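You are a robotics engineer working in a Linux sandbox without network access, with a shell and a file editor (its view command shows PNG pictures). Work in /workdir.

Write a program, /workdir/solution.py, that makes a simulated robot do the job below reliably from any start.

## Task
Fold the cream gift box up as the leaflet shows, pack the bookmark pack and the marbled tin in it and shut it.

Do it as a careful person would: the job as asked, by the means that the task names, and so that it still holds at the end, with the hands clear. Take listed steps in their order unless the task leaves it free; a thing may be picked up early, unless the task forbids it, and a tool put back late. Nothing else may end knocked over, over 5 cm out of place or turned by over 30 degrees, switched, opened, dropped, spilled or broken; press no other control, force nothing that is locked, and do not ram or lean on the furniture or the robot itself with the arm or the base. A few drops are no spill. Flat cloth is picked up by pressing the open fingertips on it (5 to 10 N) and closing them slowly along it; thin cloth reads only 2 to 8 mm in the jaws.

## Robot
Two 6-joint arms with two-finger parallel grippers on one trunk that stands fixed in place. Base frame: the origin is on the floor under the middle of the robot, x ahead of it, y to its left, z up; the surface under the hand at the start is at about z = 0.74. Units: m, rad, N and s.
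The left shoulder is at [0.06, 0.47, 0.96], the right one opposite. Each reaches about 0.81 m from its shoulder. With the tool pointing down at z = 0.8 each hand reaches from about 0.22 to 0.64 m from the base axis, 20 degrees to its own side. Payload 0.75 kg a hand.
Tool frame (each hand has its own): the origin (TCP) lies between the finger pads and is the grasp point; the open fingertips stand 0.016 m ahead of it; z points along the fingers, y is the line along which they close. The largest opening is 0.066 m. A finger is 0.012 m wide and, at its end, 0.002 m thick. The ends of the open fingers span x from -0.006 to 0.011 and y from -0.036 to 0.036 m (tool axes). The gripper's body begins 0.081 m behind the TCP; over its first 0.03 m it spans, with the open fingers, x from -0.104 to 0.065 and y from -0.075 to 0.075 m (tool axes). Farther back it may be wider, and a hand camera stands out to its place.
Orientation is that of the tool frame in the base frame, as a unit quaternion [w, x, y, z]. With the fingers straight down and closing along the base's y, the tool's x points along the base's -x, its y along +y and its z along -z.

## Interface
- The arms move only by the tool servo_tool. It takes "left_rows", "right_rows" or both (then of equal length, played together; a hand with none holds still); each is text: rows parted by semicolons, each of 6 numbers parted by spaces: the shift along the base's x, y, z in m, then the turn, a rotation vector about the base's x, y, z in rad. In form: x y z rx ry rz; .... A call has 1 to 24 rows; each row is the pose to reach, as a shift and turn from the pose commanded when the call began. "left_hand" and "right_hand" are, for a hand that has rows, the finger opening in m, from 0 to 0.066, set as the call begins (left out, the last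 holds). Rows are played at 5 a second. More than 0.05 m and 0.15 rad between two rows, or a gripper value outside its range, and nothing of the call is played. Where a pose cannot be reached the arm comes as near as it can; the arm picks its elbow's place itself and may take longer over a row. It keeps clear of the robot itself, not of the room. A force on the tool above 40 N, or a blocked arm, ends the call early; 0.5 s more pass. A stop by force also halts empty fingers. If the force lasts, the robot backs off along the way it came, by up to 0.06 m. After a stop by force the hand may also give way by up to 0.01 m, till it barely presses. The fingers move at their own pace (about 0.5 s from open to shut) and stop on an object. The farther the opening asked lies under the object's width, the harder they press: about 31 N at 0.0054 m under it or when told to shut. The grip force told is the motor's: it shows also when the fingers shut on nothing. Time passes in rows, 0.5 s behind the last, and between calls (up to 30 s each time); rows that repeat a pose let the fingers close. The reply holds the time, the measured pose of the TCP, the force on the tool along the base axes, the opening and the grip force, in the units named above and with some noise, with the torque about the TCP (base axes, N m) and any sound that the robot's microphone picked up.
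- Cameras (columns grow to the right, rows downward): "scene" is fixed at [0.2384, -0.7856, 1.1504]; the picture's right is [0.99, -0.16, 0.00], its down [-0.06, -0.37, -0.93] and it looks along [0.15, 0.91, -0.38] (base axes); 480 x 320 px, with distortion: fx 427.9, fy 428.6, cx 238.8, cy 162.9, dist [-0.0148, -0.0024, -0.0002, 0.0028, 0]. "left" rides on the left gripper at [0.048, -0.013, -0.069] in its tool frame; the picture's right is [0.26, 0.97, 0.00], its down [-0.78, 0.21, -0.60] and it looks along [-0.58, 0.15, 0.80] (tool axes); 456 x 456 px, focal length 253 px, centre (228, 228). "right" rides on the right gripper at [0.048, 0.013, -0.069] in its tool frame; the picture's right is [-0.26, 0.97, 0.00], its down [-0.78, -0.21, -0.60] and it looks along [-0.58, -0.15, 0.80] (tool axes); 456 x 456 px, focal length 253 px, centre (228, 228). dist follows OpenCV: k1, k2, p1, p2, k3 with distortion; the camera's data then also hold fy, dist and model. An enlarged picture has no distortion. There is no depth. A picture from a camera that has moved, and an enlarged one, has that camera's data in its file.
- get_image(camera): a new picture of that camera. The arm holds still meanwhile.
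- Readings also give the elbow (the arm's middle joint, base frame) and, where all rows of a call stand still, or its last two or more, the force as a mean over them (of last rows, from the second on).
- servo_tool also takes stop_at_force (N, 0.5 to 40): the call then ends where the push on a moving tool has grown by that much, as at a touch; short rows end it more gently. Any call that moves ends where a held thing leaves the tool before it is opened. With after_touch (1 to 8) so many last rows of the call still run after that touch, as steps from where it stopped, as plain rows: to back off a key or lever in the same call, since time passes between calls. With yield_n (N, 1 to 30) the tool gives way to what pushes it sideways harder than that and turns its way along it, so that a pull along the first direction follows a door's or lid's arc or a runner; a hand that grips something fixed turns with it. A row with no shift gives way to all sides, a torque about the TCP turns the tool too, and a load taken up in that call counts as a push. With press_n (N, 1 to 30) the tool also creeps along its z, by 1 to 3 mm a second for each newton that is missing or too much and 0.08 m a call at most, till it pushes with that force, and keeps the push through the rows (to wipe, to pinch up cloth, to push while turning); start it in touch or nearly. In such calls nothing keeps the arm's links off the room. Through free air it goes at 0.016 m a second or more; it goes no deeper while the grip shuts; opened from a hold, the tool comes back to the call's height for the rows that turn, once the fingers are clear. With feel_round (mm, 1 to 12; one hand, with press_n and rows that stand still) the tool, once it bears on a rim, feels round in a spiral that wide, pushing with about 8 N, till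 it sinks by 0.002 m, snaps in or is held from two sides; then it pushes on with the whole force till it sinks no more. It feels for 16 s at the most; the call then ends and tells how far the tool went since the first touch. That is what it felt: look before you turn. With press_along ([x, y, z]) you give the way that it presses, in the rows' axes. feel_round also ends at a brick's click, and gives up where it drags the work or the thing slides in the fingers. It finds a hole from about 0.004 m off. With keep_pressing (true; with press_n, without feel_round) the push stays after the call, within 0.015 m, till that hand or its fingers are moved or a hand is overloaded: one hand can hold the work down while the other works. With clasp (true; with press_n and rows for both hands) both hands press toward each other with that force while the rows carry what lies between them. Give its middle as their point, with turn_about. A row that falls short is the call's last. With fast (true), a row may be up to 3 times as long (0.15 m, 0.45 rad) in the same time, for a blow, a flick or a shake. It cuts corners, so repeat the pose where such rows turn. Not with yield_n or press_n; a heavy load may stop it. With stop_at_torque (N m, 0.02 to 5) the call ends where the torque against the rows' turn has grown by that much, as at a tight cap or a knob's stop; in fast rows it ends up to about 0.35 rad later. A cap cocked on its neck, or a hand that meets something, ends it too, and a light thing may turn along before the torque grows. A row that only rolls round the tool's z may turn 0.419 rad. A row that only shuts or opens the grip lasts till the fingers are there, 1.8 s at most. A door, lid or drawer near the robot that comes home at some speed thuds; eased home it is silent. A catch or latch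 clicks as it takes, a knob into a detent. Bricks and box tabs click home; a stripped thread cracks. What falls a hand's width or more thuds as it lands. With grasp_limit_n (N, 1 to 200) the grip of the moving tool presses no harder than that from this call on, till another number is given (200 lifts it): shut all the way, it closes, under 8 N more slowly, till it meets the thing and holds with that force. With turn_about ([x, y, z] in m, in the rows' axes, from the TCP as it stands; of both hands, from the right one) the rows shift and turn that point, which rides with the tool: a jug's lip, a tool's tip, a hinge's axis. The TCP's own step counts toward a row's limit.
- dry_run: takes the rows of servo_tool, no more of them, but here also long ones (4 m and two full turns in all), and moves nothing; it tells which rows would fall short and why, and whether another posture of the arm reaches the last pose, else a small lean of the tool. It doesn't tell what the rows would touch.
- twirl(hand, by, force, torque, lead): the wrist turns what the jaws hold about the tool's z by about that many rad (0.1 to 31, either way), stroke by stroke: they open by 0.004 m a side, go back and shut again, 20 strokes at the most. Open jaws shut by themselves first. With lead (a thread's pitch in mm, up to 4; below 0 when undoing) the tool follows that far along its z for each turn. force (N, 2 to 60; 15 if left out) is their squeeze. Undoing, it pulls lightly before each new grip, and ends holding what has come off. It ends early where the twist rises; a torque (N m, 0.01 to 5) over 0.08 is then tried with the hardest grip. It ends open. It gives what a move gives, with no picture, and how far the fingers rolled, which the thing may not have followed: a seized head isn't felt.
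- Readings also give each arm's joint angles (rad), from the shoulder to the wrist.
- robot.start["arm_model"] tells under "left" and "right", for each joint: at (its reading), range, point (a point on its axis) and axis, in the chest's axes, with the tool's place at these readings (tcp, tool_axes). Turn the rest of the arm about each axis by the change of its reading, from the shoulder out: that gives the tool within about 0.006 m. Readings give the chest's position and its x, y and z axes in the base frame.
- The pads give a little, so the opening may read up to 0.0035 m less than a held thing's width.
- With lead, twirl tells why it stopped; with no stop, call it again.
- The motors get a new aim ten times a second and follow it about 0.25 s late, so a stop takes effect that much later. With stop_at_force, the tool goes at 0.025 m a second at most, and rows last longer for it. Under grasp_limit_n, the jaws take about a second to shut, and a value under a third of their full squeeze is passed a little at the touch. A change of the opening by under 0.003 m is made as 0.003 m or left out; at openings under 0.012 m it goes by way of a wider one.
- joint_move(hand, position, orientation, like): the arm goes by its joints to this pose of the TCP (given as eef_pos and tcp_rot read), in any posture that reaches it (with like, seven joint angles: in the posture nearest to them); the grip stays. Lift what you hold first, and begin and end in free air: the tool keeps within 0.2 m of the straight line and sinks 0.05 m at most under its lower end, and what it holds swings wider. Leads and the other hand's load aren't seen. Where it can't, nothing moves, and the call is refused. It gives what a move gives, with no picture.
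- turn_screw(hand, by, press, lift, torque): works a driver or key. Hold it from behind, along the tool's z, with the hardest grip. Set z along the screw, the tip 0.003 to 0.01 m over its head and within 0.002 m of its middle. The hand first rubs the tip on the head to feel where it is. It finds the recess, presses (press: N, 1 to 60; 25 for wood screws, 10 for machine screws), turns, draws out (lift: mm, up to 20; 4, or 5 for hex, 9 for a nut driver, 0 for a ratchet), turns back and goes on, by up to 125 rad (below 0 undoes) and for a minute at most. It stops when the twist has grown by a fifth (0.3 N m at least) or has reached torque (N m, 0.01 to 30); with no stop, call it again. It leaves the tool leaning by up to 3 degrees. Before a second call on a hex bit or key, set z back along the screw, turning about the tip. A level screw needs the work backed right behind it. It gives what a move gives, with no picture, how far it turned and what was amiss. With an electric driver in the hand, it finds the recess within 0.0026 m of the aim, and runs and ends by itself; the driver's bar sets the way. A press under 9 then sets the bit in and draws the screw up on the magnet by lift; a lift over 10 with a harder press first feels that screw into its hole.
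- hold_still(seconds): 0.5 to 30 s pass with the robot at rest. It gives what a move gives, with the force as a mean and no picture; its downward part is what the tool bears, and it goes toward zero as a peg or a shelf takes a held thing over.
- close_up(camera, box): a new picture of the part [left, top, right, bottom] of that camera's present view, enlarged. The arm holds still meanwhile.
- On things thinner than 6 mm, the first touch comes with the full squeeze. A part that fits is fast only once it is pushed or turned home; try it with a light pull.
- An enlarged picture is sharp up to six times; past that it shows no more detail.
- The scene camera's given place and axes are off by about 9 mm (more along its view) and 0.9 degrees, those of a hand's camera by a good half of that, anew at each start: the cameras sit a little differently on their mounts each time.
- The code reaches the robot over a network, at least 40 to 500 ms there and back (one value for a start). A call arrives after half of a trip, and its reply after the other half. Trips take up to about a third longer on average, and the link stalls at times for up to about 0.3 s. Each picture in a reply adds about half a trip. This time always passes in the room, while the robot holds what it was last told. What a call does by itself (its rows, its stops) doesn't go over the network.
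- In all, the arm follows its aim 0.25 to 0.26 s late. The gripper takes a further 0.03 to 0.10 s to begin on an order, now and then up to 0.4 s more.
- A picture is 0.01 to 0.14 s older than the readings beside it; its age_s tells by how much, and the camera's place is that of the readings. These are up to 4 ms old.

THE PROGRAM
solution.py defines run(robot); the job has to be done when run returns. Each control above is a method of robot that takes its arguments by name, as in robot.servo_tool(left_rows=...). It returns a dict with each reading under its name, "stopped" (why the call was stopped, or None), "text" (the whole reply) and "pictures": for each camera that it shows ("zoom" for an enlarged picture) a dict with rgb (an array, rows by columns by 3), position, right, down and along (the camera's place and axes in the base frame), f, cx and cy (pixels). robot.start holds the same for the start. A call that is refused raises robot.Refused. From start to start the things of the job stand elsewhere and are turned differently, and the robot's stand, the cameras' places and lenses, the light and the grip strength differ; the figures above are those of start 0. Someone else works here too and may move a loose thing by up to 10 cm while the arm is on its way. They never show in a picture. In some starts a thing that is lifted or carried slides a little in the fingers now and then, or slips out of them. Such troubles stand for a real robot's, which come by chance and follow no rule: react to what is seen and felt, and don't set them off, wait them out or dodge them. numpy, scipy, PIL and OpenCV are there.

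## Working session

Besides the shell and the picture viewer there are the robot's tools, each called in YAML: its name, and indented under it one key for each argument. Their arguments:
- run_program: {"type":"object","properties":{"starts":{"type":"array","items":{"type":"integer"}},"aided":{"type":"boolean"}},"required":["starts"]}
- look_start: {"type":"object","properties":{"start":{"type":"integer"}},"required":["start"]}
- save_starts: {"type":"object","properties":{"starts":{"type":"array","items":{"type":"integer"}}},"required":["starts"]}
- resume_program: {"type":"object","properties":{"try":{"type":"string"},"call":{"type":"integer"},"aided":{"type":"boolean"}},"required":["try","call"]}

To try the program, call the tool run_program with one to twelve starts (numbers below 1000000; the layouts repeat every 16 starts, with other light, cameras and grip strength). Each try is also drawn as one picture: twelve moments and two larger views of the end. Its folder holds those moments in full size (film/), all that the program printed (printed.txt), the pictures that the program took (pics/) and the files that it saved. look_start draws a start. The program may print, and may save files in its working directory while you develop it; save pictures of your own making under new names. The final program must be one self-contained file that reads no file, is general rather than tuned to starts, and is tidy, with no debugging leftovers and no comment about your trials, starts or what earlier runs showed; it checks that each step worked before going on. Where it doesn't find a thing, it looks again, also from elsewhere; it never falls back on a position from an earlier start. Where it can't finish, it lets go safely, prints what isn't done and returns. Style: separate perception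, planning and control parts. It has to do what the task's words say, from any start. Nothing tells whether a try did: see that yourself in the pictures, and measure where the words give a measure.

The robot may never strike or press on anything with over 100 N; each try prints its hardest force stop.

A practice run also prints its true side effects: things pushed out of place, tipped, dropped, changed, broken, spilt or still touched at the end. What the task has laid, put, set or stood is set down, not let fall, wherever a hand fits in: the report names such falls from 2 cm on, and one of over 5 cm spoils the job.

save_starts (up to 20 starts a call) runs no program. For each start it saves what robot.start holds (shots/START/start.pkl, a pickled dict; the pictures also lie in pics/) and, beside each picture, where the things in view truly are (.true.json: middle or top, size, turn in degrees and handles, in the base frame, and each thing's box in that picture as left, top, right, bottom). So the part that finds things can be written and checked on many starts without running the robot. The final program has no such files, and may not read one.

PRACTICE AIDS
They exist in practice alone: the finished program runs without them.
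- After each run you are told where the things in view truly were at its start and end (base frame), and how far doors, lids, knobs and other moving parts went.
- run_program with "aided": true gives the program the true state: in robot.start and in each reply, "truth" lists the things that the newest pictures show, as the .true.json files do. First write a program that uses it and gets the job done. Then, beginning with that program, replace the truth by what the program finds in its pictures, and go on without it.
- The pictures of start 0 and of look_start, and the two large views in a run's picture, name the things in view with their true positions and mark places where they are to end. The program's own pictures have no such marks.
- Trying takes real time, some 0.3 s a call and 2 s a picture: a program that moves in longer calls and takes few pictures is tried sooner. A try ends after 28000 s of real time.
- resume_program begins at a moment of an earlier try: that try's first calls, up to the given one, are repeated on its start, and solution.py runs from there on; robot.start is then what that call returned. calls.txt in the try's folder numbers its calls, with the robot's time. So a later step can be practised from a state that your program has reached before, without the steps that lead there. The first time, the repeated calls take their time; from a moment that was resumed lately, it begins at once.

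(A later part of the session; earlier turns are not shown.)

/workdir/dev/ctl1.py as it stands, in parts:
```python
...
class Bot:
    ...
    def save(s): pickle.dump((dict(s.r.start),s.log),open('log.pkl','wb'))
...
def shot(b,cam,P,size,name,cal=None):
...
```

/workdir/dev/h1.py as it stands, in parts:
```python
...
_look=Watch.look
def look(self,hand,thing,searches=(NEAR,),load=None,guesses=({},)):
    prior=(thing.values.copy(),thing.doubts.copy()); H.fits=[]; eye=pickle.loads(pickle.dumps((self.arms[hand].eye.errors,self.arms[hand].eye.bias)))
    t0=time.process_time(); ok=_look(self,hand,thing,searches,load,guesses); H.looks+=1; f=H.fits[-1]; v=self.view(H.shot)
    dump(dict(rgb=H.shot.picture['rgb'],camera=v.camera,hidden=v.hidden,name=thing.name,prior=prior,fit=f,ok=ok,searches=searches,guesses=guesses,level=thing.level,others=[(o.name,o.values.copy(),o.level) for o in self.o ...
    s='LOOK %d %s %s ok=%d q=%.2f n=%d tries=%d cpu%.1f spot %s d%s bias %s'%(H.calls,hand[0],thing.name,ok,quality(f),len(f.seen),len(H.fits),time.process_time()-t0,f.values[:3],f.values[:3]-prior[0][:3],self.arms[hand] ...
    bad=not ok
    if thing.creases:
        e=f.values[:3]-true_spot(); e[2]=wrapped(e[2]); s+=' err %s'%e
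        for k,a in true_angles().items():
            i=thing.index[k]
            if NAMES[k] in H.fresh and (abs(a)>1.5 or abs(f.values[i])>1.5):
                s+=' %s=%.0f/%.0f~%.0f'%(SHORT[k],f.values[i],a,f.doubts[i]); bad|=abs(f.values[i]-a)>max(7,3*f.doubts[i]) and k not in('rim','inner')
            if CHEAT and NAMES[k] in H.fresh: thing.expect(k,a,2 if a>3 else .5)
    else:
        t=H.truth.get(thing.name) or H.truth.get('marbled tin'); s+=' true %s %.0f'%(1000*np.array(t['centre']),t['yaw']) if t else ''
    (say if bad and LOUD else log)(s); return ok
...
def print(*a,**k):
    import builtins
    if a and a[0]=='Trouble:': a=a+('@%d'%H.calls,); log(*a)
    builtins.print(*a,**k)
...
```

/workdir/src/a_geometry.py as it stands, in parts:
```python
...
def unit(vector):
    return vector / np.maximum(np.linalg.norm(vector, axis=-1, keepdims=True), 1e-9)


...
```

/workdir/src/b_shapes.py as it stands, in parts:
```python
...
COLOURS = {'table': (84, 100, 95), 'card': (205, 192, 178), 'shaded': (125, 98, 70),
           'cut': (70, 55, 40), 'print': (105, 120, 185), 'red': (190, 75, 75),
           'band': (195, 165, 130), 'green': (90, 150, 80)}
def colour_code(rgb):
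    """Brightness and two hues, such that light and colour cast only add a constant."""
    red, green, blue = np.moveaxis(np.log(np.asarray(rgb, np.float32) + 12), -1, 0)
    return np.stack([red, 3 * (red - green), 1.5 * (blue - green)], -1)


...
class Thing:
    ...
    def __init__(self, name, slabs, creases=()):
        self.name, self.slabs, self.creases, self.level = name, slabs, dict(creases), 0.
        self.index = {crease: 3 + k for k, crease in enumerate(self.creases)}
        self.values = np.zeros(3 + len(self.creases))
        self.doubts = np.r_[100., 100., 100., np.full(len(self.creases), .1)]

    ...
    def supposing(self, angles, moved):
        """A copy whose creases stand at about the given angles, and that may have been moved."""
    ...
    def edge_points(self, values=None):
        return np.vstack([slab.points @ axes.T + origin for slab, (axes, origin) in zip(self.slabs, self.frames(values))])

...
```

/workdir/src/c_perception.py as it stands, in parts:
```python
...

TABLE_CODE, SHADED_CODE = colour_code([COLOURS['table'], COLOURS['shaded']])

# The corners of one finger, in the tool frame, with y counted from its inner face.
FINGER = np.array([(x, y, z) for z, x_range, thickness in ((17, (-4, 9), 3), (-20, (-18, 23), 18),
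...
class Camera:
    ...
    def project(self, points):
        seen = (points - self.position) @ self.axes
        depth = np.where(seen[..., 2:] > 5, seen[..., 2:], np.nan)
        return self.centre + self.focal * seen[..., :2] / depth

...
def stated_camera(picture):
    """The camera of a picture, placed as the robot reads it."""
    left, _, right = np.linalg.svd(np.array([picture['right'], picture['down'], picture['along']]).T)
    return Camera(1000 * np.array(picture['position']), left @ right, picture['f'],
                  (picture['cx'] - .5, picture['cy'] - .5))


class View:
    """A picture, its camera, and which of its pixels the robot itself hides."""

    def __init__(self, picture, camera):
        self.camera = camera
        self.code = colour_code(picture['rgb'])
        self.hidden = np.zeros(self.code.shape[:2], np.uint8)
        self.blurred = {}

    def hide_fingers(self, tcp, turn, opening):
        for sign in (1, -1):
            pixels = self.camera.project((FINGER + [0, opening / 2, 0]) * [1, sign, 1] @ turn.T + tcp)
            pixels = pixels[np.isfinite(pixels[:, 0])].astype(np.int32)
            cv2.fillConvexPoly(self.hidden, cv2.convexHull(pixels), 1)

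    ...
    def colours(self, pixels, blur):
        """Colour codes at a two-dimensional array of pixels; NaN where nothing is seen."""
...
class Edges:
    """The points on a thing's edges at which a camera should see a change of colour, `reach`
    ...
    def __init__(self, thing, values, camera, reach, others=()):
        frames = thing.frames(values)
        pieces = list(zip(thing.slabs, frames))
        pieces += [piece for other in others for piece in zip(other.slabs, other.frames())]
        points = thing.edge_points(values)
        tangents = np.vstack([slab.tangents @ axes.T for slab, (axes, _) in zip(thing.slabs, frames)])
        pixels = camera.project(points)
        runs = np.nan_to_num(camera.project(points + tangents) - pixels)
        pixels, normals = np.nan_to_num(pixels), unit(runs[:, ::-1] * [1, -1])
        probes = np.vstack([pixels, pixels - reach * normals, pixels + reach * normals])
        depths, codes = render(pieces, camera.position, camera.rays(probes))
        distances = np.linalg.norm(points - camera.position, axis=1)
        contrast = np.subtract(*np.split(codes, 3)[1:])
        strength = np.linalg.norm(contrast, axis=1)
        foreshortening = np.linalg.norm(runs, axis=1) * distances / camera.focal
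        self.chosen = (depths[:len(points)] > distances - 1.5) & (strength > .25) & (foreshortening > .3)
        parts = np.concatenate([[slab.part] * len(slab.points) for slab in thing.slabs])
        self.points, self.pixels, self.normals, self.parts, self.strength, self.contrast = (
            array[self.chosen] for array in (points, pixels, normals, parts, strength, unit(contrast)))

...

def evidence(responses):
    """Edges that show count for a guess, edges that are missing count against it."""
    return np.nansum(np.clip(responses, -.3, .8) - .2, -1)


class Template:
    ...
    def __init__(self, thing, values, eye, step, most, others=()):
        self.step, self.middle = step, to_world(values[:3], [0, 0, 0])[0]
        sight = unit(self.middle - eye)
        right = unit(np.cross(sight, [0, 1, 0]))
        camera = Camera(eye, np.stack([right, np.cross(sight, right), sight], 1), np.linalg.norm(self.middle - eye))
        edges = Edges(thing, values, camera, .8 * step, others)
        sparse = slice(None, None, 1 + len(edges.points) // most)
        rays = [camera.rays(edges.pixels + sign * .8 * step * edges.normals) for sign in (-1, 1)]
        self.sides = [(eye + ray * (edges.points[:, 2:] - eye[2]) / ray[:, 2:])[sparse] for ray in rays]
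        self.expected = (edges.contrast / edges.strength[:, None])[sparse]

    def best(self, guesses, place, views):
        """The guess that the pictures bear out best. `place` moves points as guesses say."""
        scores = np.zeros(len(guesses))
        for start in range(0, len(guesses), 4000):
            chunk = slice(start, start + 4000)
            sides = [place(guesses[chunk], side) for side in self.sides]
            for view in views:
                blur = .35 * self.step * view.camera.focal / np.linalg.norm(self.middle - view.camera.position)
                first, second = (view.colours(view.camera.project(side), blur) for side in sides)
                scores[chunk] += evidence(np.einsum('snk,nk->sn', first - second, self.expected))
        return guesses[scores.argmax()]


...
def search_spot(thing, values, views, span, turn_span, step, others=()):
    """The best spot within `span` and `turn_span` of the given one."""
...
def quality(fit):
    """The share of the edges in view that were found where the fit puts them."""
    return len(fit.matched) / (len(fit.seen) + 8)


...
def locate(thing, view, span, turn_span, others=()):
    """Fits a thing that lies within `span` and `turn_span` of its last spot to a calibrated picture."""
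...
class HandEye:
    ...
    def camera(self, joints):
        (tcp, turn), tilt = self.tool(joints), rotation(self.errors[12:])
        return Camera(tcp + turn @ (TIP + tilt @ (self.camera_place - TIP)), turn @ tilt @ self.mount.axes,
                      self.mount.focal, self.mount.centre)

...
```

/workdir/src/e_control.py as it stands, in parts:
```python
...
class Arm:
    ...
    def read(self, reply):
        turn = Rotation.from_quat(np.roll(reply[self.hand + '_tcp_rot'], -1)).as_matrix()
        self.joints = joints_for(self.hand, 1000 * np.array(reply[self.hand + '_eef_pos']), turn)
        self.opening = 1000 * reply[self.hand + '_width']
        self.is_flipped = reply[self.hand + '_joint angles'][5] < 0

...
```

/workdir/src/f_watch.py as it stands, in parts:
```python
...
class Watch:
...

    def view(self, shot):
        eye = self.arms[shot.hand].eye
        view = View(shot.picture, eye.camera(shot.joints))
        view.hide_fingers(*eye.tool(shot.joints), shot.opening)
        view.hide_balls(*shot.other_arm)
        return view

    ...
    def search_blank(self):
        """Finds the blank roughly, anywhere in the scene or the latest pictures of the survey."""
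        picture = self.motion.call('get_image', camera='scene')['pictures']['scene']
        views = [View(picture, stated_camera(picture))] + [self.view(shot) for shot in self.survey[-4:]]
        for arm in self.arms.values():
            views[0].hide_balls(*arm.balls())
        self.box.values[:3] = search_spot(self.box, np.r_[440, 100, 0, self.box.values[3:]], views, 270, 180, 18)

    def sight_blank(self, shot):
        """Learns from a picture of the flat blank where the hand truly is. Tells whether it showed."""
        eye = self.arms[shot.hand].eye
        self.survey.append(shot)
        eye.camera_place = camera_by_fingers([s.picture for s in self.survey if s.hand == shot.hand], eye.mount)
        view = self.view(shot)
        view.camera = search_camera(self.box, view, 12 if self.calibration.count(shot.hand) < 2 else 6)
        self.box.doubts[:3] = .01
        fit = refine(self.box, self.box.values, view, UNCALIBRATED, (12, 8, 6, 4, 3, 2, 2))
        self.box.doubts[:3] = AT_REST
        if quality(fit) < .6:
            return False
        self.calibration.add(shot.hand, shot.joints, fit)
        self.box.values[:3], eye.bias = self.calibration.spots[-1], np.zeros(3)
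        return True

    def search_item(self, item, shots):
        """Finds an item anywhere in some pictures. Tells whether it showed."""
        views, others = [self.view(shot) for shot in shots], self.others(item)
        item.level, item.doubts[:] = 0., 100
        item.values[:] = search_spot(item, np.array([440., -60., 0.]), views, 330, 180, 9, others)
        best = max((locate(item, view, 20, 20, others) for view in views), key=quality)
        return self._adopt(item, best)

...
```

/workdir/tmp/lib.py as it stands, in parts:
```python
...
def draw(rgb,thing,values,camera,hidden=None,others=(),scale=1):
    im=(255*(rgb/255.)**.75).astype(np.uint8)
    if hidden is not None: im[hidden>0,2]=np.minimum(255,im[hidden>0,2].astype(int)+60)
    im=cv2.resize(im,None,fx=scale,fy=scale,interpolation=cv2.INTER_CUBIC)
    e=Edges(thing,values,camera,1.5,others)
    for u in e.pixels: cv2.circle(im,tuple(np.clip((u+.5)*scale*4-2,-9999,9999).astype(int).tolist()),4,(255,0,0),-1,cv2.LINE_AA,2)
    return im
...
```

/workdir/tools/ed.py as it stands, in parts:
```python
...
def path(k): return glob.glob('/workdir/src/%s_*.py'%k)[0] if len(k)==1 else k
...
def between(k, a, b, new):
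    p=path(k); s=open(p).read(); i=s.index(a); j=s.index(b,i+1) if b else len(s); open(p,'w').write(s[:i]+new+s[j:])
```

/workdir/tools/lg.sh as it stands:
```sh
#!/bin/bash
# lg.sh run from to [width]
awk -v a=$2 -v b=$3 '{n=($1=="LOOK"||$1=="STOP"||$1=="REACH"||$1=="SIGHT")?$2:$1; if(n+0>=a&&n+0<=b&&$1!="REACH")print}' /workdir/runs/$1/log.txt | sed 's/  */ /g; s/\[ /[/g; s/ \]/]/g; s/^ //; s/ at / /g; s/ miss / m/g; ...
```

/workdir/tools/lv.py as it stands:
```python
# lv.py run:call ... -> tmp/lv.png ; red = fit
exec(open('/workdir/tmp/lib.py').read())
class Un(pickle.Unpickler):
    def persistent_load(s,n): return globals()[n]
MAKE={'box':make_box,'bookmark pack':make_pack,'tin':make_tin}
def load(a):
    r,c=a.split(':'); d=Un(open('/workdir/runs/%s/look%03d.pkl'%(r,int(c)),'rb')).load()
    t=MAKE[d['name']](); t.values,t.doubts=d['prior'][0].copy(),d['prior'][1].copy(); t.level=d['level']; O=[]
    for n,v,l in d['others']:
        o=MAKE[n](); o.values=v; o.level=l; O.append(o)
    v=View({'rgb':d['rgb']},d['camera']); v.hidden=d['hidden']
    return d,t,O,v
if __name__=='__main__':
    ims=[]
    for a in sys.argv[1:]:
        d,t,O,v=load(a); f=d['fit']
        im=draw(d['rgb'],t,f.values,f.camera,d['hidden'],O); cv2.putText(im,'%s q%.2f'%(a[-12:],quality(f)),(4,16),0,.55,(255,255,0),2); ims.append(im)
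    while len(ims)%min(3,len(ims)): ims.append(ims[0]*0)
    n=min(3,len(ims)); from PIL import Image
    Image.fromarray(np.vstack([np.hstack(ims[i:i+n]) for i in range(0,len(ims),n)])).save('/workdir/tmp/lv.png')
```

```bash
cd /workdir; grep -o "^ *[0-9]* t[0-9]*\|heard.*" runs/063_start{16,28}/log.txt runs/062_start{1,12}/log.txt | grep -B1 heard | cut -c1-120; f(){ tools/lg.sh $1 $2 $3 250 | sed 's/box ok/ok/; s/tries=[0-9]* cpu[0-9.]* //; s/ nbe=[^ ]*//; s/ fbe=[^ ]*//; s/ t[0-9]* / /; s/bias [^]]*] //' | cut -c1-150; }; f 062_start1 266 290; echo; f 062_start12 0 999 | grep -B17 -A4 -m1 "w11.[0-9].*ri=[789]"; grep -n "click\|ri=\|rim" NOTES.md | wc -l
```

```text
runs/062_start1/log.txt:  284 t501
runs/062_start1/log.txt:heard: click, click
266 L n4 [-2.2 3.1 5.8] m[-2.2 -1.9 0.8] w59.9 F[-9. 9. 21.] | ri=9 ns=84 nfe=74 fs=85 ffe=73
267 R n9 [1.6 -152.1 37.1] m[1.6 -2.9 0.2] w0.0 F[-3. -7. -5.] | fr=8 ri=23 in=10 ns=84 nfe=74 fs=85 ffe=73
268 R n6 [0.7 -100.6 70.8] m[0.7 0.6 1.] w43.4 F[-7. -7. 3.] | fr=60 ri=32 in=10 ns=78 nfe=81 fs=77 ffe=81
269 R n4 [0.8 -70.9 71.1] m[0.8 0.1 0.5] w43.6 F[-7. -8. 4.] | fr=82 ri=29 in=9 ns=77 nfe=87 fs=77 ffe=87
270 R n2 [0.8 -56.6 67.3] m[0.8 2.1 3.7] w43.9 F[-6. -6. 6.] | fr=92 ri=32 in=11 ns=78 nfe=97 fs=78 ffe=97
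271 R n2 [0.7 -52.5 48.7] m[0.7 0.9 -0.2] w44.2 F[-3. -5. 6.] | fr=87 ri=46 in=41 ns=81 nfe=91 fs=81 ffe=91
272 L n5 [0.6 95.1 82.5] m[0.6 0.1 -2.5] w60.0 F[8. -6. -5.] | fr=86 ri=48 in=43 ns=82 nfe=90 fs=82 ffe=90
273 R n2 [0.4 -53.1 41.6] m[0.4 -0.3 -0.5] w44.0 F[-5. -5. 5.] | fr=87 ri=52 in=53 ns=83 nfe=91 fs=83 ffe=91
274 R n3 [0.1 -53.8 35.1] m[0.1 -1.3 -0.6] w39.2 F[-7. -9. 5.] | fr=89 ri=65 in=56 ns=86 nfe=93 fs=86 ffe=93
275 R n2 [0. -56.6 21.3] m[0. -0.6 -0.2] w25.7 F[8. 9. 2.] | fr=90 ri=87 in=63 ns=89 nfe=90 fs=89 ffe=90
STOP 275 row 2 (right hand): the held thing left the tool; the commanded pose 
276 R n1 [-0.4 -57.4 21.2] m[-0.4 -1.3 -0.3] w25.4 F[-0. -1. 7.] | fr=90 ri=88 in=63 ns=89 nfe=90 fs=89 ffe=90
277 R n7 [-0.3 -59.1 19.8] m[-0.3 4.1 2.6] w15.1 F[2. 2. 14.] | fr=90 ri=75 in=93 ns=90 nfe=90 fs=90 ffe=90
278 R n4 [0.6 -60.7 18.8] m[0.6 2.5 2.2] w8.2 F[3. 3. 18.] | fr=90 ri=69 in=111 ns=89 nfe=90 fs=89 ffe=90
279 R n4 [0.1 -60.1 18.6] m[0.1 3.1 1.2] w8.6 F[-4. -6. 10.] | fr=90 ri=74 in=106 ns=89 nfe=90 fs=89 ffe=90
280 R n4 [-1.2 -66. 12.5] m[-1.2 -2.8 -4.5] w23.6 F[11. 14. -5.] | fr=90 ri=74 in=104 ns=89 nfe=90 fs=89 ffe=90
281 R n3 [-1.5 -65.4 83.7] m[-1.5 -2.1 -4.6] w23.6 F[1. 2. -5.] | fr=90 ri=74 in=104 ns=89 nfe=90 fs=89 ffe=90
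282 R n7 [-2. -63.2 81.1] m[-2. -1.2 -3.9] w59.6 F[10. 12. -3.] | fr=90 ri=74 in=104 ns=89 nfe=90 fs=89 ffe=90
283 R n3 [-1.4 -62.4 61.9] m[-1.4 -0.4 -1.1] w59.6 F[1. 1. 4.] | fr=90 ri=74 in=104 ns=89 nfe=90 fs=89 ffe=90
284 R n4 [-2.2 -62.7 48.9] m[-2.2 -0.7 -2.1] w59.5 F[-7. -7. 16.] | fr=90 ri=80 in=98 ns=89 nfe=90 fs=89 ffe=90 heard: click, click
285 R n24 [-2.1 -62.5 48.8] m[-2.1 -0.5 -2.2] w59.5 F[-2. -3. 25.] | fr=90 ri=80 in=98 ns=89 nfe=90 fs=89 ffe=90
286 R n2 [-2.1 -62.5 48.8] m[-2.1 -0.5 -2.2] w59.5 F[-3. -2. 25.] | fr=90 ri=80 in=98 ns=89 nfe=90 fs=89 ffe=90
287 R n3 [0.4 -63.2 68.8] m[0.4 -1.2 -3.5] w59.6 F[0. 1. -6.] | fr=90 ri=80 in=98 ns=89 nfe=90 fs=89 ffe=90
288 R n6 [-13.6 -61.4 227.7] m[0.1 -1.2 -3.9] w65.6 F[1. 2. -6.] | fr=90 ri=80 in=98 ns=89 fs=89
289 R n3 [-13.4 -61.7 207.4] m[0.3 -1.5 -2.2] w65.6 F[0. 1. 3.] | fr=90 ri=80 in=98 ns=89 fs=89
LOOK 290 r ok=0 q=0.52 n=233 spot [390.1 15.4 -0.9] d[-5.7 3.5 0.1] err [-5.4 1.6 0.3] fr=88/90~1 ri=89/80~5 in=90/98~5 ns=84/89~2 fs=85/89~2

282 R n5 [-2.4 -179.9 60.] m[-2.4 0.8 0.] w0.0 F[1. 1. 4.] | ri=8 ns=81 nfe=75 fs=84 ffe=68
283 R n3 [-2.8 -180.3 37.9] m[-2.8 0.5 -0.1] w0.0 F[0. -1. 4.] | ri=8 ns=81 nfe=75 fs=84 ffe=68
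284 L n10 [-3.9 6.5 38.4] m[-3.9 1.5 -0.6] w59.7 F[-2. 4. 4.] | ri=8 ns=81 nfe=75 fs=84 ffe=68
285 L n3 [-0.7 4.8 18.9] m[-0.7 -0.2 1.9] w59.7 F[-6. 7. 4.] | ri=8 ns=81 nfe=75 fs=84 ffe=68
286 L n4 [0.1 2.6 6.7] m[0.1 -2.4 1.7] w59.7 F[-2. 5. 17.] | ri=8 ns=82 nfe=75 fs=84 ffe=68
287 R n9 [-2. -152.4 34.9] m[-2. -3. -1.9] w0.0 F[-4. -6. -5.] | fr=8 ri=22 in=10 ns=82 nfe=75 fs=84 ffe=68
288 R n6 [-1.3 -102.7 68.9] m[-1.3 -1.4 -0.9] w43.7 F[-8. -8. 4.] | fr=58 ri=33 in=11 ns=78 nfe=80 fs=75 ffe=78
289 R n4 [0.2 -70.4 70.4] m[0.2 0.7 -0.1] w43.7 F[-8. -7. 4.] | fr=83 ri=28 in=9 ns=77 nfe=88 fs=74 ffe=87
290 R n2 [0.3 -56. 66.8] m[0.3 2.8 3.2] w43.7 F[-8. -7. 5.] | fr=92 ri=32 in=11 ns=77 nfe=98 fs=76 ffe=99
291 R n2 [0.1 -52.9 48.6] m[0.1 0.4 -0.3] w44.1 F[-6. -5. 6.] | fr=86 ri=53 in=34 ns=82 nfe=91 fs=82 ffe=91
292 L n5 [0.2 94.4 84.3] m[0.2 -0.6 -0.7] w59.7 F[6. -6. -5.] | fr=85 ri=55 in=34 ns=82 nfe=90 fs=82 ffe=90
293 R n2 [0. -54. 40.6] m[0. -1.2 -1.4] w44.1 F[-7. -7. 6.] | fr=85 ri=72 in=35 ns=86 nfe=89 fs=86 ffe=89
294 R n3 [-0.1 -53.9 34.] m[-0.1 -1.5 -1.6] w39.0 F[-9. -10. 5.] | fr=88 ri=87 in=34 ns=89 nfe=90 fs=89 ffe=90
295 R n2 [0.4 -55. 27.7] m[0.4 1. 6.2] w26.5 F[8. 9. 2.] | fr=90 ri=98 in=42 ns=90 nfe=90 fs=90 ffe=90
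STOP 295 row 2 (right hand): the held thing left the tool; the commanded pose 
296 R n1 [0.7 -55.3 25.] m[0.7 0.7 3.5] w26.5 F[-10. -10. 10.] | fr=90 ri=98 in=46 ns=90 nfe=90 fs=90 ffe=90
297 R n7 [1.8 -56.7 23.5] m[1.8 6.6 6.3] w17.9 F[1. 1. 16.] | fr=89 ri=94 in=66 ns=90 nfe=90 fs=90 ffe=90
298 R n4 [2.3 -57.4 23.] m[2.3 5.8 6.4] w11.3 F[1. 1. 18.] | fr=89 ri=72 in=100 ns=89 nfe=90 fs=90 ffe=90
299 R n4 [2.4 -57.6 22.2] m[2.4 5.7 4.8] w11.7 F[-8. -7. 14.] | fr=90 ri=70 in=104 ns=89 nfe=90 fs=90 ffe=90
300 R n4 [-0.5 -64.5 13.2] m[-0.5 -1.3 -3.8] w24.2 F[12. 13. -6.] | fr=88 ri=77 in=84 ns=89 nfe=90 fs=90 ffe=90
301 R n3 [-0.8 -64.7 84.] m[-0.8 -1.5 -4.3] w24.2 F[1. 1. -6.] | fr=88 ri=76 in=83 ns=89 nfe=89 fs=90 ffe=90
302 R n7 [-0.6 -62.8 81.5] m[-0.6 -0.8 -3.5] w60.1 F[11. 12. -3.] | fr=50 ri=53 in=54 ns=84 nfe=82 fs=86 ffe=84
2
```

```bash
cd /workdir; cat tmp/lib.py | head -30; ls runs/06*/look*.pkl | wc -l; cat > tools/refit.py <<'EOF'
# refit.py glob... : refits the logged looks with the present source; prints statistics and misfits
import sys,glob; ARGS=sys.argv[1:]; sys.argv=sys.argv[:1]; __name__='x'
exec(open('/workdir/tools/lv.py').read())
import multiprocessing as mp
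def one(p):
    a=p.split('/')[-2]+':'+p[-7:-4]; d,t,O,v=load(a)
    if d['name']!='box': return None
    for span,ts in d['searches'][:2]:
        f=max((locate(t.supposing(g,span!=15),v,span,ts,O) for g in d.get('guesses',({},))),key=quality)
        if quality(f)>=t.least_quality: break
    bad=[]
    for k in d['fresh']:
        i=t.index[k]; e=f.values[i]-d['truth'][k]
        if abs(e)>max(7,3*f.doubts[i]) and k not in('rim','inner') and t.doubts[i]>2.5 and f.doubts[i]<4: bad.append('%s %.0f/%.0f~%.1f(p%.0f~%.0f)'%(k,f.values[i],d['truth'][k],f.doubts[i],t.values[i],t.doubts[i]))
    return a,quality(f),quality(d['fit']),bad,len(f.seen),np.linalg.norm((f.values-d['fit'].values)[:2])
import types; m=sys.modules['__main__']; one.__module__='__main__'; m.one=one
P=sorted(p for g in ARGS for p in glob.glob('/workdir/runs/%s/look*.pkl'%g))
R=[r for r in mp.get_context('fork').Pool(2).map(one,P,4) if r]
q=np.array([r[1:3] for r in R]); print(len(R),'new q pct',np.percentile(q[:,0],[2,10,50]).round(2),'old',np.percentile(q[:,1],[2,10,50]).round(2),'fails new',(q[:,0]<.55).sum(),'old',(q[:,1]<.55).sum())
for r in R:
    if r[1]<.55 or r[3] or r[5]>3: print(r[0][2:].replace('_start','/'),'q%.2f/%.2f n%d d%.0f'%(r[1],r[2],r[4],r[5]),*r[3])
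EOF
time OMP_NUM_THREADS=1 OPENBLAS_NUM_THREADS=1 python3 tools/refit.py '063*' '062*'
```

```text
import sys,pickle,glob,time,json
for _f in sorted(glob.glob('/workdir/src/[a-z]_*.py')): exec(compile(open(_f).read(),_f,'exec'))
sys.path.insert(0,'/workdir/tools'); from mont import mont
np.set_printoptions(precision=2,suppress=True,linewidth=200)
def qmat(q): return Rotation.from_quat([q[1],q[2],q[3],q[0]]).as_matrix()
def draw(rgb,thing,values,camera,hidden=None,others=(),scale=1):
    im=(255*(rgb/255.)**.75).astype(np.uint8)
    if hidden is not None: im[hidden>0,2]=np.minimum(255,im[hidden>0,2].astype(int)+60)
    im=cv2.resize(im,None,fx=scale,fy=scale,interpolation=cv2.INTER_CUBIC)
    e=Edges(thing,values,camera,1.5,others)
    for u in e.pixels: cv2.circle(im,tuple(np.clip((u+.5)*scale*4-2,-9999,9999).astype(int).tolist()),4,(255,0,0),-1,cv2.LINE_AA,2)
    return im
def truths(s):
    T={}
    for c in ('scene','left','right'):
        d=json.load(open(f'/workdir/shots/{s}/pics/000_{c}.true.json')); d=d if isinstance(d,list) else d['things']
        for t in d: T[t['name']]=t
    return T
513
271 new q pct [0.34 0.59 0.8 ] old [0.34 0.6  0.8 ] fails new 21 old 21
2/1:290 q0.52/0.52 n233 d0
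2/1:478 q0.10/0.10 n249 d0 back 90/37~4.0(p90~4) lid 91/1~2.0(p90~4) flap 90/52~4.0(p90~4)
2/10:083 q0.18/0.18 n77 d0
2/12:120 q0.48/0.48 n112 d0 near side 73/84~0.9(p77~14)
2/12:164 q0.69/0.69 n110 d0 far front ear -7/-19~2.0(p-7~5)
2/12:310 q0.48/0.48 n298 d0
2/12:313 q0.53/0.36 n386 d31
2/12:320 q0.43/0.43 n273 d0
3/18:077 q0.21/0.21 n67 d0
3/18:167 q0.36/0.36 n118 d0
3/18:244 q0.38/0.38 n78 d0
3/18:247 q0.15/0.15 n223 d0
3/18:250 q0.37/0.37 n214 d23
3/22:121 q0.53/0.53 n101 d0 near side 35/26~2.2(p39~11)
3/26:175 q0.51/0.51 n108 d0 near side 70/84~0.9(p78~13)
3/26:251 q0.16/0.16 n211 d0
3/26:311 q0.33/0.33 n65 d0
3/26:314 q0.53/0.53 n158 d0
3/26:332 q0.53/0.53 n69 d0 near front ear 7/74~1.0(p36~25)
3/26:335 q0.59/0.59 n162 d0 near front ear 1/74~1.8(p36~25)
3/26:346 q0.54/0.54 n74 d0
3/26:349 q0.58/0.58 n168 d0 near front ear 8/84~2.6(p42~22)
3/26:360 q0.53/0.53 n77 d0 near side 79/72~1.1(p77~4)
3/26:363 q0.60/0.60 n169 d0 near front ear 4/84~2.5(p46~21)
3/28:206 q0.52/0.52 n81 d0
3/28:209 q0.72/0.72 n173 d0 near back ear 78/90~2.0(p43~30)
real	1m23.504s
user	2m37.901s
sys	0m6.401s
```

```bash
cd /workdir; python3 tools/lv.py 063_start18:077 063_start18:167 063_start18:244 063_start18:247 063_start18:250 063_start22:121 063_start26:175 063_start26:251 063_start26:311 063_start28:206 063_start28:209 062_start12:120; python3 -c "
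from PIL import Image; i=Image.open('/workdir/tmp/lv.png'); i.resize((i.width*5//6,i.height*5//6)).save('/workdir/tmp/lv.png')"
```

```text
(no output)
```

View /workdir/tmp/lv.png

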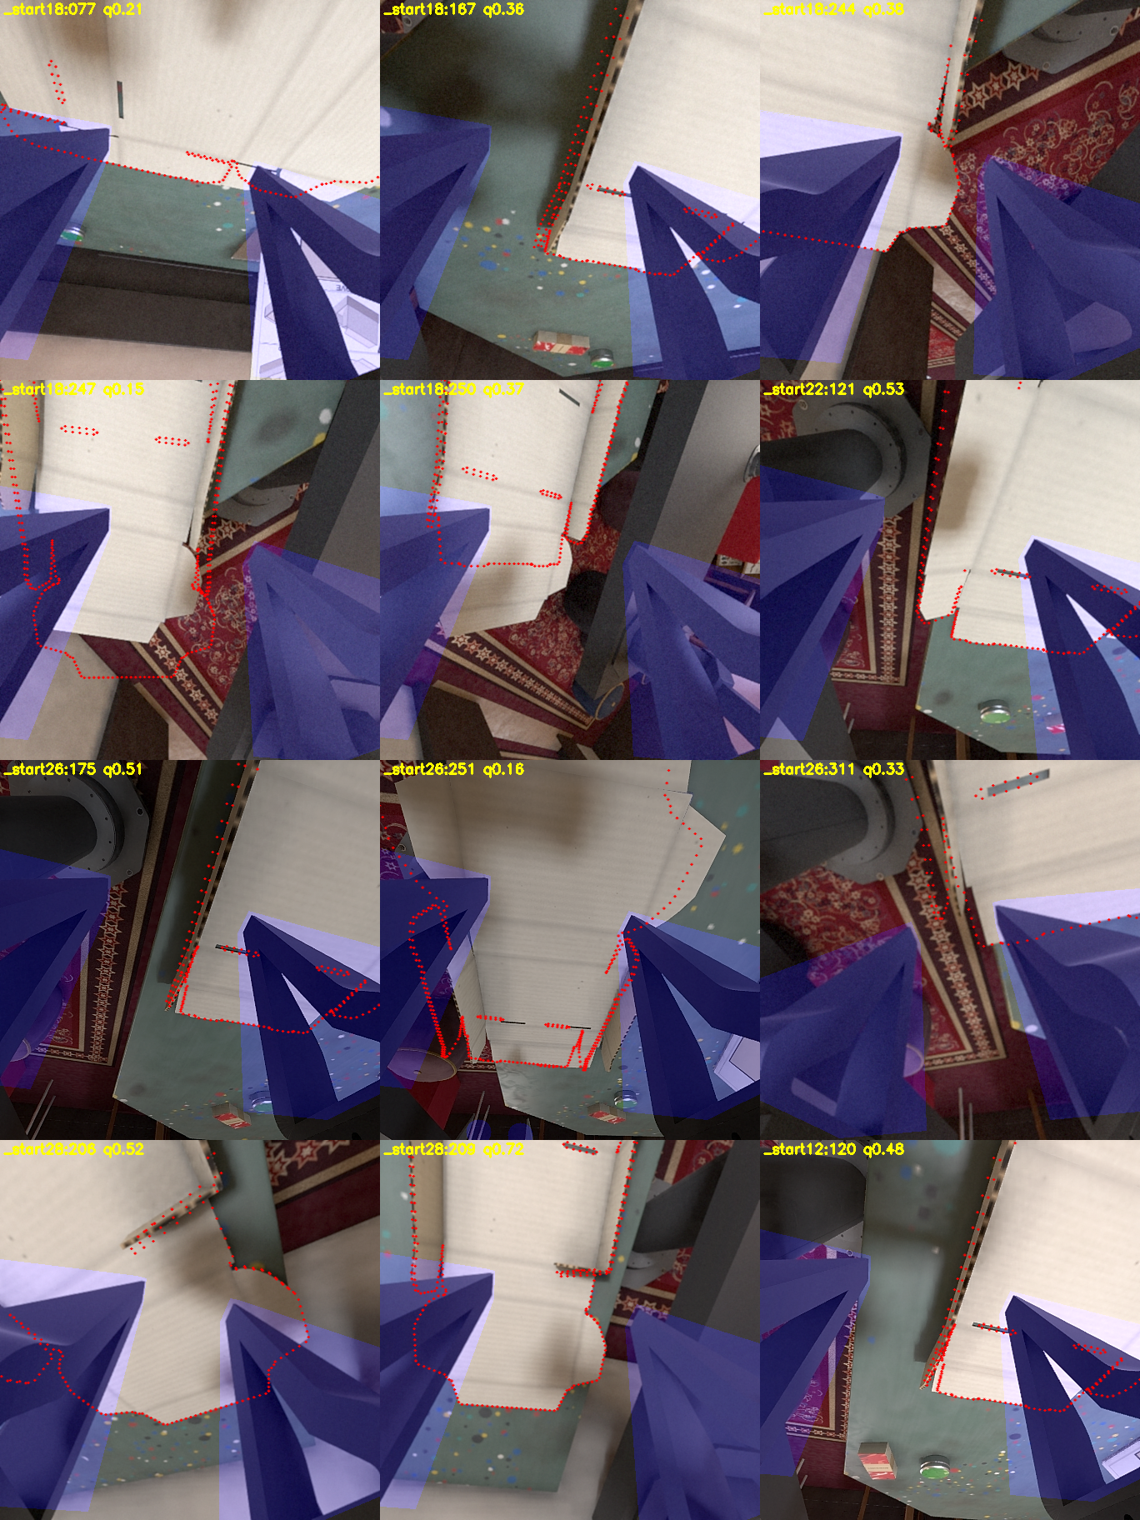

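```bash
cd /workdir; cat > tmp/e1.py <<'EOF'
import sys; sys.path.insert(0,'/workdir/tools'); from ed import *
sub('c','''TABLE_CODE, SHADED_CODE = colour_code([COLOURS['table'], COLOURS['shaded']])
''','''TABLE_CODE, SHADED_CODE = colour_code([COLOURS['table'], COLOURS['shaded']])
GREEN = np.array([1, -1 / 3, 0])  # picks the brightness of the green channel out of a colour code
''')
between('c','''        self.points, self.pixels, self.normals, self.parts, self.strength, self.contrast = (''','''def evidence(''','''        # Past the table's edge the background has any colour, but lit card is still the brighter.
        expected = contrast / np.maximum(strength, .1)[:, None] ** 2
        brighter = contrast @ GREEN
        outline = np.isinf(np.maximum(*np.split(depths, 3)[1:])) & (abs(brighter) > .3) & bool(thing.creases)
        tests = np.stack([expected, np.where(outline[:, None], GREEN / np.where(outline, brighter, 1)[:, None], expected)], 1)
        self.points, self.pixels, self.normals, self.parts, self.strength, self.tests = (
            array[self.chosen] for array in (points, pixels, normals, parts, strength, tests))

    def responses(self, view, offsets, reach):
        """How much of the expected change of colour shows at each offset across each edge."""
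        side = lambda shift: view.colours(
            self.pixels[:, None] + (offsets + shift)[:, None] * self.normals[:, None], reach * .4)
        return share_of(self.tests, side(-reach) - side(reach))


def share_of(tests, changes):
    """Which share of each edge's expected change the changes of colour have, by the kinder test."""
    return np.maximum(*np.einsum('ntk,nok->tno', tests, changes))


''')
sub('c','''        self.expected = (edges.contrast / edges.strength[:, None])[sparse]
''','''        self.tests = edges.tests[sparse]
''')
sub('c','''evidence(np.einsum('snk,nk->sn', first - second, self.expected))''','''evidence(share_of(self.tests, np.swapaxes(first - second, 0, 1)).T)''')
EOF
python3 tmp/e1.py; grep -n "contrast" src/*.py | cut -c1-80 | tail -3; time OMP_NUM_THREADS=1 OPENBLAS_NUM_THREADS=1 python3 tools/refit.py '063*' '062*'
```

```text
src/c_perception.py:103:        strength = np.linalg.norm(contrast, axis=1)
src/c_perception.py:108:        expected = contrast / np.maximum(strength, .1)[:
src/c_perception.py:109:        brighter = contrast @ GREEN
271 new q pct [0.48 0.63 0.82] old [0.34 0.6  0.8 ] fails new 14 old 21
2/1:318 q0.72/0.79 n286 d1 near wing 74/92~0.7(p64~20)
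2/1:341 q0.57/0.67 n198 d4 far wing 83/91~0.8(p64~20)
2/1:387 q0.48/0.56 n53 d0
2/1:478 q0.14/0.10 n268 d1 back 90/37~4.0(p90~4) lid 90/1~2.0(p90~4) flap 90/52~4.0(p90~4)
2/10:083 q0.20/0.18 n77 d0
2/12:120 q0.84/0.48 n115 d6
2/12:164 q0.61/0.69 n86 d3 far front ear -2/-19~1.8(p-7~5)
2/12:310 q0.49/0.48 n298 d0
2/12:313 q0.53/0.36 n387 d31
2/12:320 q0.47/0.43 n277 d0
3/16:159 q0.52/0.79 n109 d1 near side 77/86~1.4(p80~12)
3/18:077 q0.27/0.21 n66 d1
3/18:167 q0.83/0.36 n113 d7
3/18:247 q0.67/0.15 n128 d73
3/22:121 q0.50/0.53 n103 d1
3/22:134 q0.57/0.78 n93 d5 near side 31/40~2.7(p48~11)
3/22:154 q0.57/0.66 n108 d15
3/26:175 q0.52/0.51 n108 d0 near side 70/84~0.9(p78~13)
3/26:251 q0.20/0.16 n215 d0
3/26:311 q0.49/0.33 n77 d4
3/26:335 q0.67/0.59 n169 d0 near front ear -2/74~1.4(p36~25)
3/26:346 q0.65/0.54 n69 d4 near side 84/74~1.0(p82~4) near front ear 3/84~0.8(p42~22)
3/26:349 q0.64/0.58 n174 d0 near front ear 76/84~2.8(p42~22)
3/26:360 q0.74/0.53 n86 d3
3/28:121 q0.51/0.82 n108 d0 near side 77/84~1.4(p76~14)
3/28:206 q0.54/0.52 n81 d0
3/28:209 q0.78/0.72 n173 d0 near back ear 78/90~2.0(p43~30)
real	1m34.153s
user	2m57.653s
sys	0m6.904s
```

```bash
cd /workdir; cat > tmp/e1.py <<'EOF'
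import sys; sys.path.insert(0,'/workdir/tools'); from ed import *
sub('c','''GREEN = np.array([1, -1 / 3, 0])  # picks the brightness of the green channel out of a colour code
''','')
between('c','''        # Past the table's edge the background has any''','''def evidence(''','''        self.points, self.pixels, self.normals, self.parts, self.strength, self.contrast = (
            array[self.chosen] for array in (points, pixels, normals, parts, strength, unit(contrast)))

    def responses(self, view, offsets, reach):
        """How much of the expected change of colour shows at each offset across each edge."""
        side = lambda shift: view.colours(
            self.pixels[:, None] + (offsets + shift)[:, None] * self.normals[:, None], reach * .4)
        change = np.einsum('nok,nk->no', side(-reach) - side(reach), self.contrast)
        return change / self.strength[:, None]


''')
sub('c','''        self.tests = edges.tests[sparse]
''','''        self.expected = (edges.contrast / edges.strength[:, None])[sparse]
''')
sub('c','''evidence(share_of(self.tests, np.swapaxes(first - second, 0, 1)).T)''','''evidence(np.einsum('snk,nk->sn', first - second, self.expected))''')
sub('c','''class View:
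    """A picture, its camera, and which of its pixels the robot itself hides."""

    def __init__(self, picture, camera):
        self.camera = camera
        self.code = colour_code(picture['rgb'])
''','''def as_background(codes, thing):
    """Colour codes in which reds pass for the table, unless the thing that is looked for is red."""
    if thing is None or thing.is_red:
        return codes
    redness = np.clip((codes[..., 1:2] - 1.3) / .6, 0, 1)
    return codes + redness * (TABLE_CODE - codes)


class View:
    """A picture in which to look for a thing, its camera, and which of its pixels the robot hides."""

    def __init__(self, picture, camera, thing=None):
        self.camera = camera
        self.code = as_background(colour_code(picture['rgb']), thing)
''')
sub('c','''np.subtract(*np.split(codes, 3)[1:])''','''np.subtract(*np.split(as_background(codes, thing), 3)[1:])''')
sub('b','''        self.values = np.zeros(3 + len(self.creases))
''','''        self.is_red = any(slab.codes[0, 1] > 1.3 for slab in slabs)
        self.values = np.zeros(3 + len(self.creases))
''')
sub('f','''    def view(self, shot):
        eye = self.arms[shot.hand].eye
        view = View(shot.picture, eye.camera(shot.joints))''','''    def view(self, shot, thing=None):
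        eye = self.arms[shot.hand].eye
        view = View(shot.picture, eye.camera(shot.joints), thing)''')
sub('f','''[View(picture, stated_camera(picture))] + [self.view(shot) for''','''[View(picture, stated_camera(picture), self.box)] + [self.view(shot, self.box) for''')
sub('f','''        view = self.view(shot)
        view.camera = search''','''        view = self.view(shot, self.box)
        view.camera = search''')
sub('f','''views, others = [self.view(shot) for shot in shots]''','''views, others = [self.view(shot, item) for shot in shots]''')
sub('f','''        view = self.view(shot)
        if load:''','''        view = self.view(shot, thing)
        if load:''')
sub('/workdir/tools/lv.py',"d['camera']); v.hidden","d['camera'],t); v.hidden")
EOF
python3 tmp/e1.py; time OMP_NUM_THREADS=1 OPENBLAS_NUM_THREADS=1 python3 tools/refit.py '063*' '062*'
```

```text
271 new q pct [0.44 0.64 0.81] old [0.34 0.6  0.8 ] fails new 14 old 21
2/1:290 q0.52/0.52 n233 d0
2/1:419 q0.49/0.72 n66 d16
2/1:478 q0.03/0.10 n302 d137 back 90/37~3.1(p90~4) lid 90/1~4.0(p90~4)
2/10:083 q0.16/0.18 n77 d0
2/12:120 q0.49/0.48 n112 d0 near side 73/84~1.0(p77~14)
2/12:164 q0.67/0.69 n111 d0 far front ear -7/-19~2.5(p-7~5)
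2/12:310 q0.48/0.48 n298 d0
2/12:313 q0.53/0.36 n386 d31
2/12:320 q0.43/0.43 n273 d0
3/18:077 q0.23/0.21 n67 d0
3/18:167 q0.36/0.36 n118 d0
3/18:247 q0.56/0.15 n128 d73
3/22:121 q0.87/0.53 n93 d7
3/26:175 q0.53/0.51 n107 d0 near side 70/84~0.9(p78~13)
3/26:251 q0.18/0.16 n211 d2
3/26:311 q0.45/0.33 n78 d4
3/26:335 q0.67/0.59 n169 d0 near front ear -4/74~1.7(p36~25)
3/26:346 q0.63/0.54 n71 d2 near front ear 1/84~0.8(p42~22)
3/26:360 q0.68/0.53 n77 d3 near front ear 0/84~0.8(p46~21)
3/28:206 q0.53/0.52 n81 d0
3/28:209 q0.73/0.72 n172 d0 near back ear 78/90~1.9(p43~30)
real	1m20.838s
user	2m32.609s
sys	0m5.486s
```

```bash
cd /workdir; cat > tmp/t1.py <<'EOF'
import sys; A=sys.argv[1:]; __name__='x'
exec(open('/workdir/tools/lv.py').read())
ims=[]
for a in A:
    a,cr=a.split('@'); d,t,O,v=load(a); vals=t.values.copy(); vals[:3]=search_spot(t,vals,[v],15,6,3,O); k=t.index[cr]
    print(a,'prior',{c:(round(t[c]),round(t.doubts[i],1)) for c,i in t.index.items() if t.doubts[i]>2.5},vals[:3]-d['fit'].values[:3])
    o=[]
    for ang in list(range(-10,110,8)):
        e=Edges(t,np.r_[vals[:k],ang,vals[k+1:]],v.camera,2,O); b=np.max(e.responses(v,np.arange(-2.,2.5),2),1)
        m=e.parts==cr; o.append('%d:%.0f/%.0f(%d)'%(ang,evidence(b[m]-.15),evidence(b[~m]-.15),np.isfinite(b[m]).sum()))
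    print(*o)
    for c in d['fresh']: vals[t.index[c]]=d['truth'][c]
    im=draw(d['rgb'],t,vals,v.camera,None,O,2); c=(2*v.camera.project(t.edge_points(vals)[np.concatenate([[s.part==cr]*len(s.points) for s in t.slabs])].mean(0))).astype(int).clip(200,712)
    ims.append(im[c[1]-200:c[1]+200,c[0]-200:c[0]+200])
from PIL import Image; Image.fromarray(np.hstack(ims)).save('tmp/lv.png')
EOF
python3 tmp/t1.py "063_start26:335@near front ear" "063_start26:346@near front ear" "063_start28:209@near back ear"
```

```text
063_start26:335 prior {'near side': (81, np.float64(4.0)), 'near front ear': (36, np.float64(25.5))} [-0.21  0.95 -0.03]
-10:-5/27(31) -2:-0/29(31) 6:-1/26(31) 14:-4/26(31) 22:-4/25(31) 30:-6/25(30) 38:-5/26(28) 46:-5/27(27) 54:-5/27(27) 62:-3/28(27) 70:-0/27(27) 78:-4/27(27) 86:-8/26(27) 94:-6/25(33) 102:-8/26(33)
063_start26:346 prior {'near side': (82, np.float64(4.0)), 'near front ear': (42, np.float64(22.4))} [2.32 0.93 1.24]
-10:-5/9(31) -2:-6/7(31) 6:-1/6(31) 14:-4/7(31) 22:-7/7(31) 30:-8/8(31) 38:-9/8(31) 46:-8/8(31) 54:-8/8(31) 62:-8/9(30) 70:-7/8(30) 78:-7/8(30) 86:1/8(29) 94:-8/7(28) 102:-7/6(28)
063_start28:209 prior {'rim': (11, np.float64(2.5)), 'near side': (82, np.float64(4.0)), 'near back ear': (43, np.float64(30.4))} [-0.04 -0.19 -0.26]
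-10:-8/40(29) -2:-7/38(29) 6:-5/37(29) 14:-4/38(29) 22:-5/38(29) 30:-6/39(28) 38:-6/40(25) 46:-5/40(24) 54:-5/41(24) 62:-5/41(24) 70:-3/42(24) 78:1/42(24) 86:3/41(24) 94:-6/41(30) 102:-6/40(30)
```

View /workdir/tmp/lv.png

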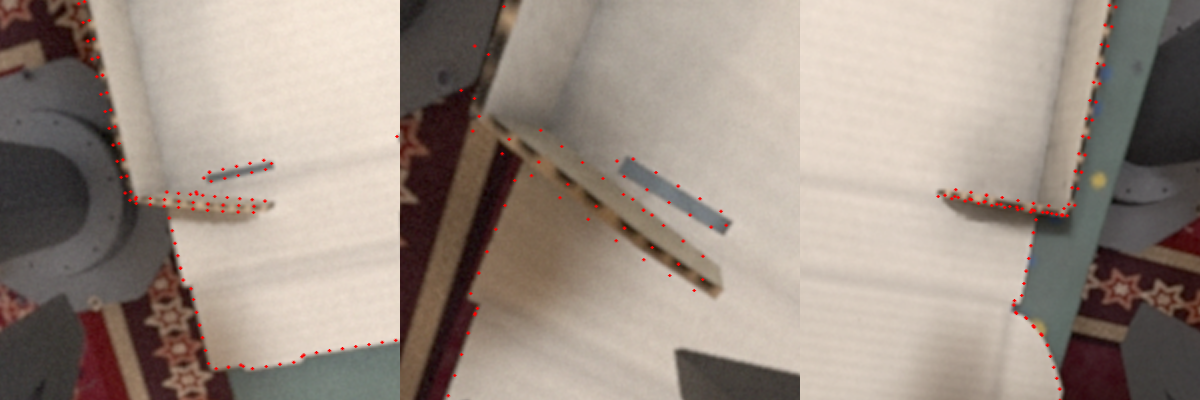

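```bash
cd /workdir; cat > tmp/t2.py <<'EOF'
import sys,glob; A=sys.argv[1:]; __name__='x'
exec(open('/workdir/tools/lv.py').read())
import multiprocessing as mp
P=sorted(p for g in ('063*','062*') for p in glob.glob('/workdir/runs/%s/look*.pkl'%g))
C=[]
for p in P:
    a=p.split('/')[-2]+':'+p[-7:-4]; d,t,O,v=load(a)
    if d['name']!='box' or quality(d['fit'])<.3 or a.endswith(':478'): continue
    for c in d['fresh']:
        if t.doubts[t.index[c]]>8 and c not in('rim','inner'):
            vals=t.values.copy(); vals[:3]=search_spot(t,vals,[v],15,6,3,O); C.append((a,c,vals))
print(len(C))
def one(arg):
    (a,c,vals),pal=arg; COLOURS.update(pal); global SHADED_CODE; SHADED_CODE=colour_code(COLOURS['shaded'])
    d,t,O,v=load(a); k=t.index[c]; angles=t.values[k]+np.arange(-2.5*t.doubts[k],2.5*t.doubts[k]+1,2.5); S=[]
    for ang in angles:
        e=Edges(t,np.r_[vals[:k],ang,vals[k+1:]],v.camera,2,O); S.append(evidence(np.max(e.responses(v,np.arange(-2.,2.5),2),1)-.15)-.5*((ang-t.values[k])/t.doubts[k])**2)
    S=np.array(S); e=abs(angles-d['truth'][c]); return S[e<6].max(initial=-99)-S[e>8].max(initial=-99)
m=sys.modules['__main__']; one.__module__='__main__'; m.one=one
pool=mp.get_context('fork').Pool(2)
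for pal in eval(A[0]):
    pal=dict(zip(('cut','shaded'),pal)); M=np.array(pool.map(one,[(c,pal) for c in C],4)); ear=np.array(['ear' in c[1] for c in C])
    print(pal,'ears neg %d pct'%(M[ear]<0).sum(),np.percentile(M[ear],[5,20,50]).round(1),'rest neg %d'%(M[~ear]<0).sum(),np.percentile(M[~ear],[5,20,50]).round(1),flush=True)
EOF
time OMP_NUM_THREADS=1 OPENBLAS_NUM_THREADS=1 python3 tmp/t2.py "[((70,55,40),(125,98,70)),((110,90,65),(125,98,70)),((135,112,85),(125,98,70)),((110,90,65),(150,128,100)),((135,112,85),(150,128,100)),((135,112,85),(170,152,128))]"
```

```text
99
{'cut': (70, 55, 40), 'shaded': (125, 98, 70)} ears neg 13 pct [-12.7   0.1   7.6] rest neg 8 [-30.1  -1.4  10.7]
{'cut': (110, 90, 65), 'shaded': (125, 98, 70)} ears neg 15 pct [-15.3  -0.5   3.9] rest neg 7 [-31.5  -2.3   6.9]
{'cut': (135, 112, 85), 'shaded': (125, 98, 70)} ears neg 10 pct [-13.    0.5   4.8] rest neg 7 [-29.6  -1.8   7.3]
{'cut': (110, 90, 65), 'shaded': (150, 128, 100)} ears neg 11 pct [-11.9   1.9  10.5] rest neg 7 [-31.2  -2.4   7.2]
{'cut': (135, 112, 85), 'shaded': (150, 128, 100)} ears neg 10 pct [-13.3   1.5   5.5] rest neg 7 [-30.7  -2.    6.7]
{'cut': (135, 112, 85), 'shaded': (170, 152, 128)} ears neg 9 pct [-12.1   2.8  10.5] rest neg 7 [-29.7   0.3  11.3]
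real	2m23.726s
user	4m24.380s
sys	0m1.406s
```

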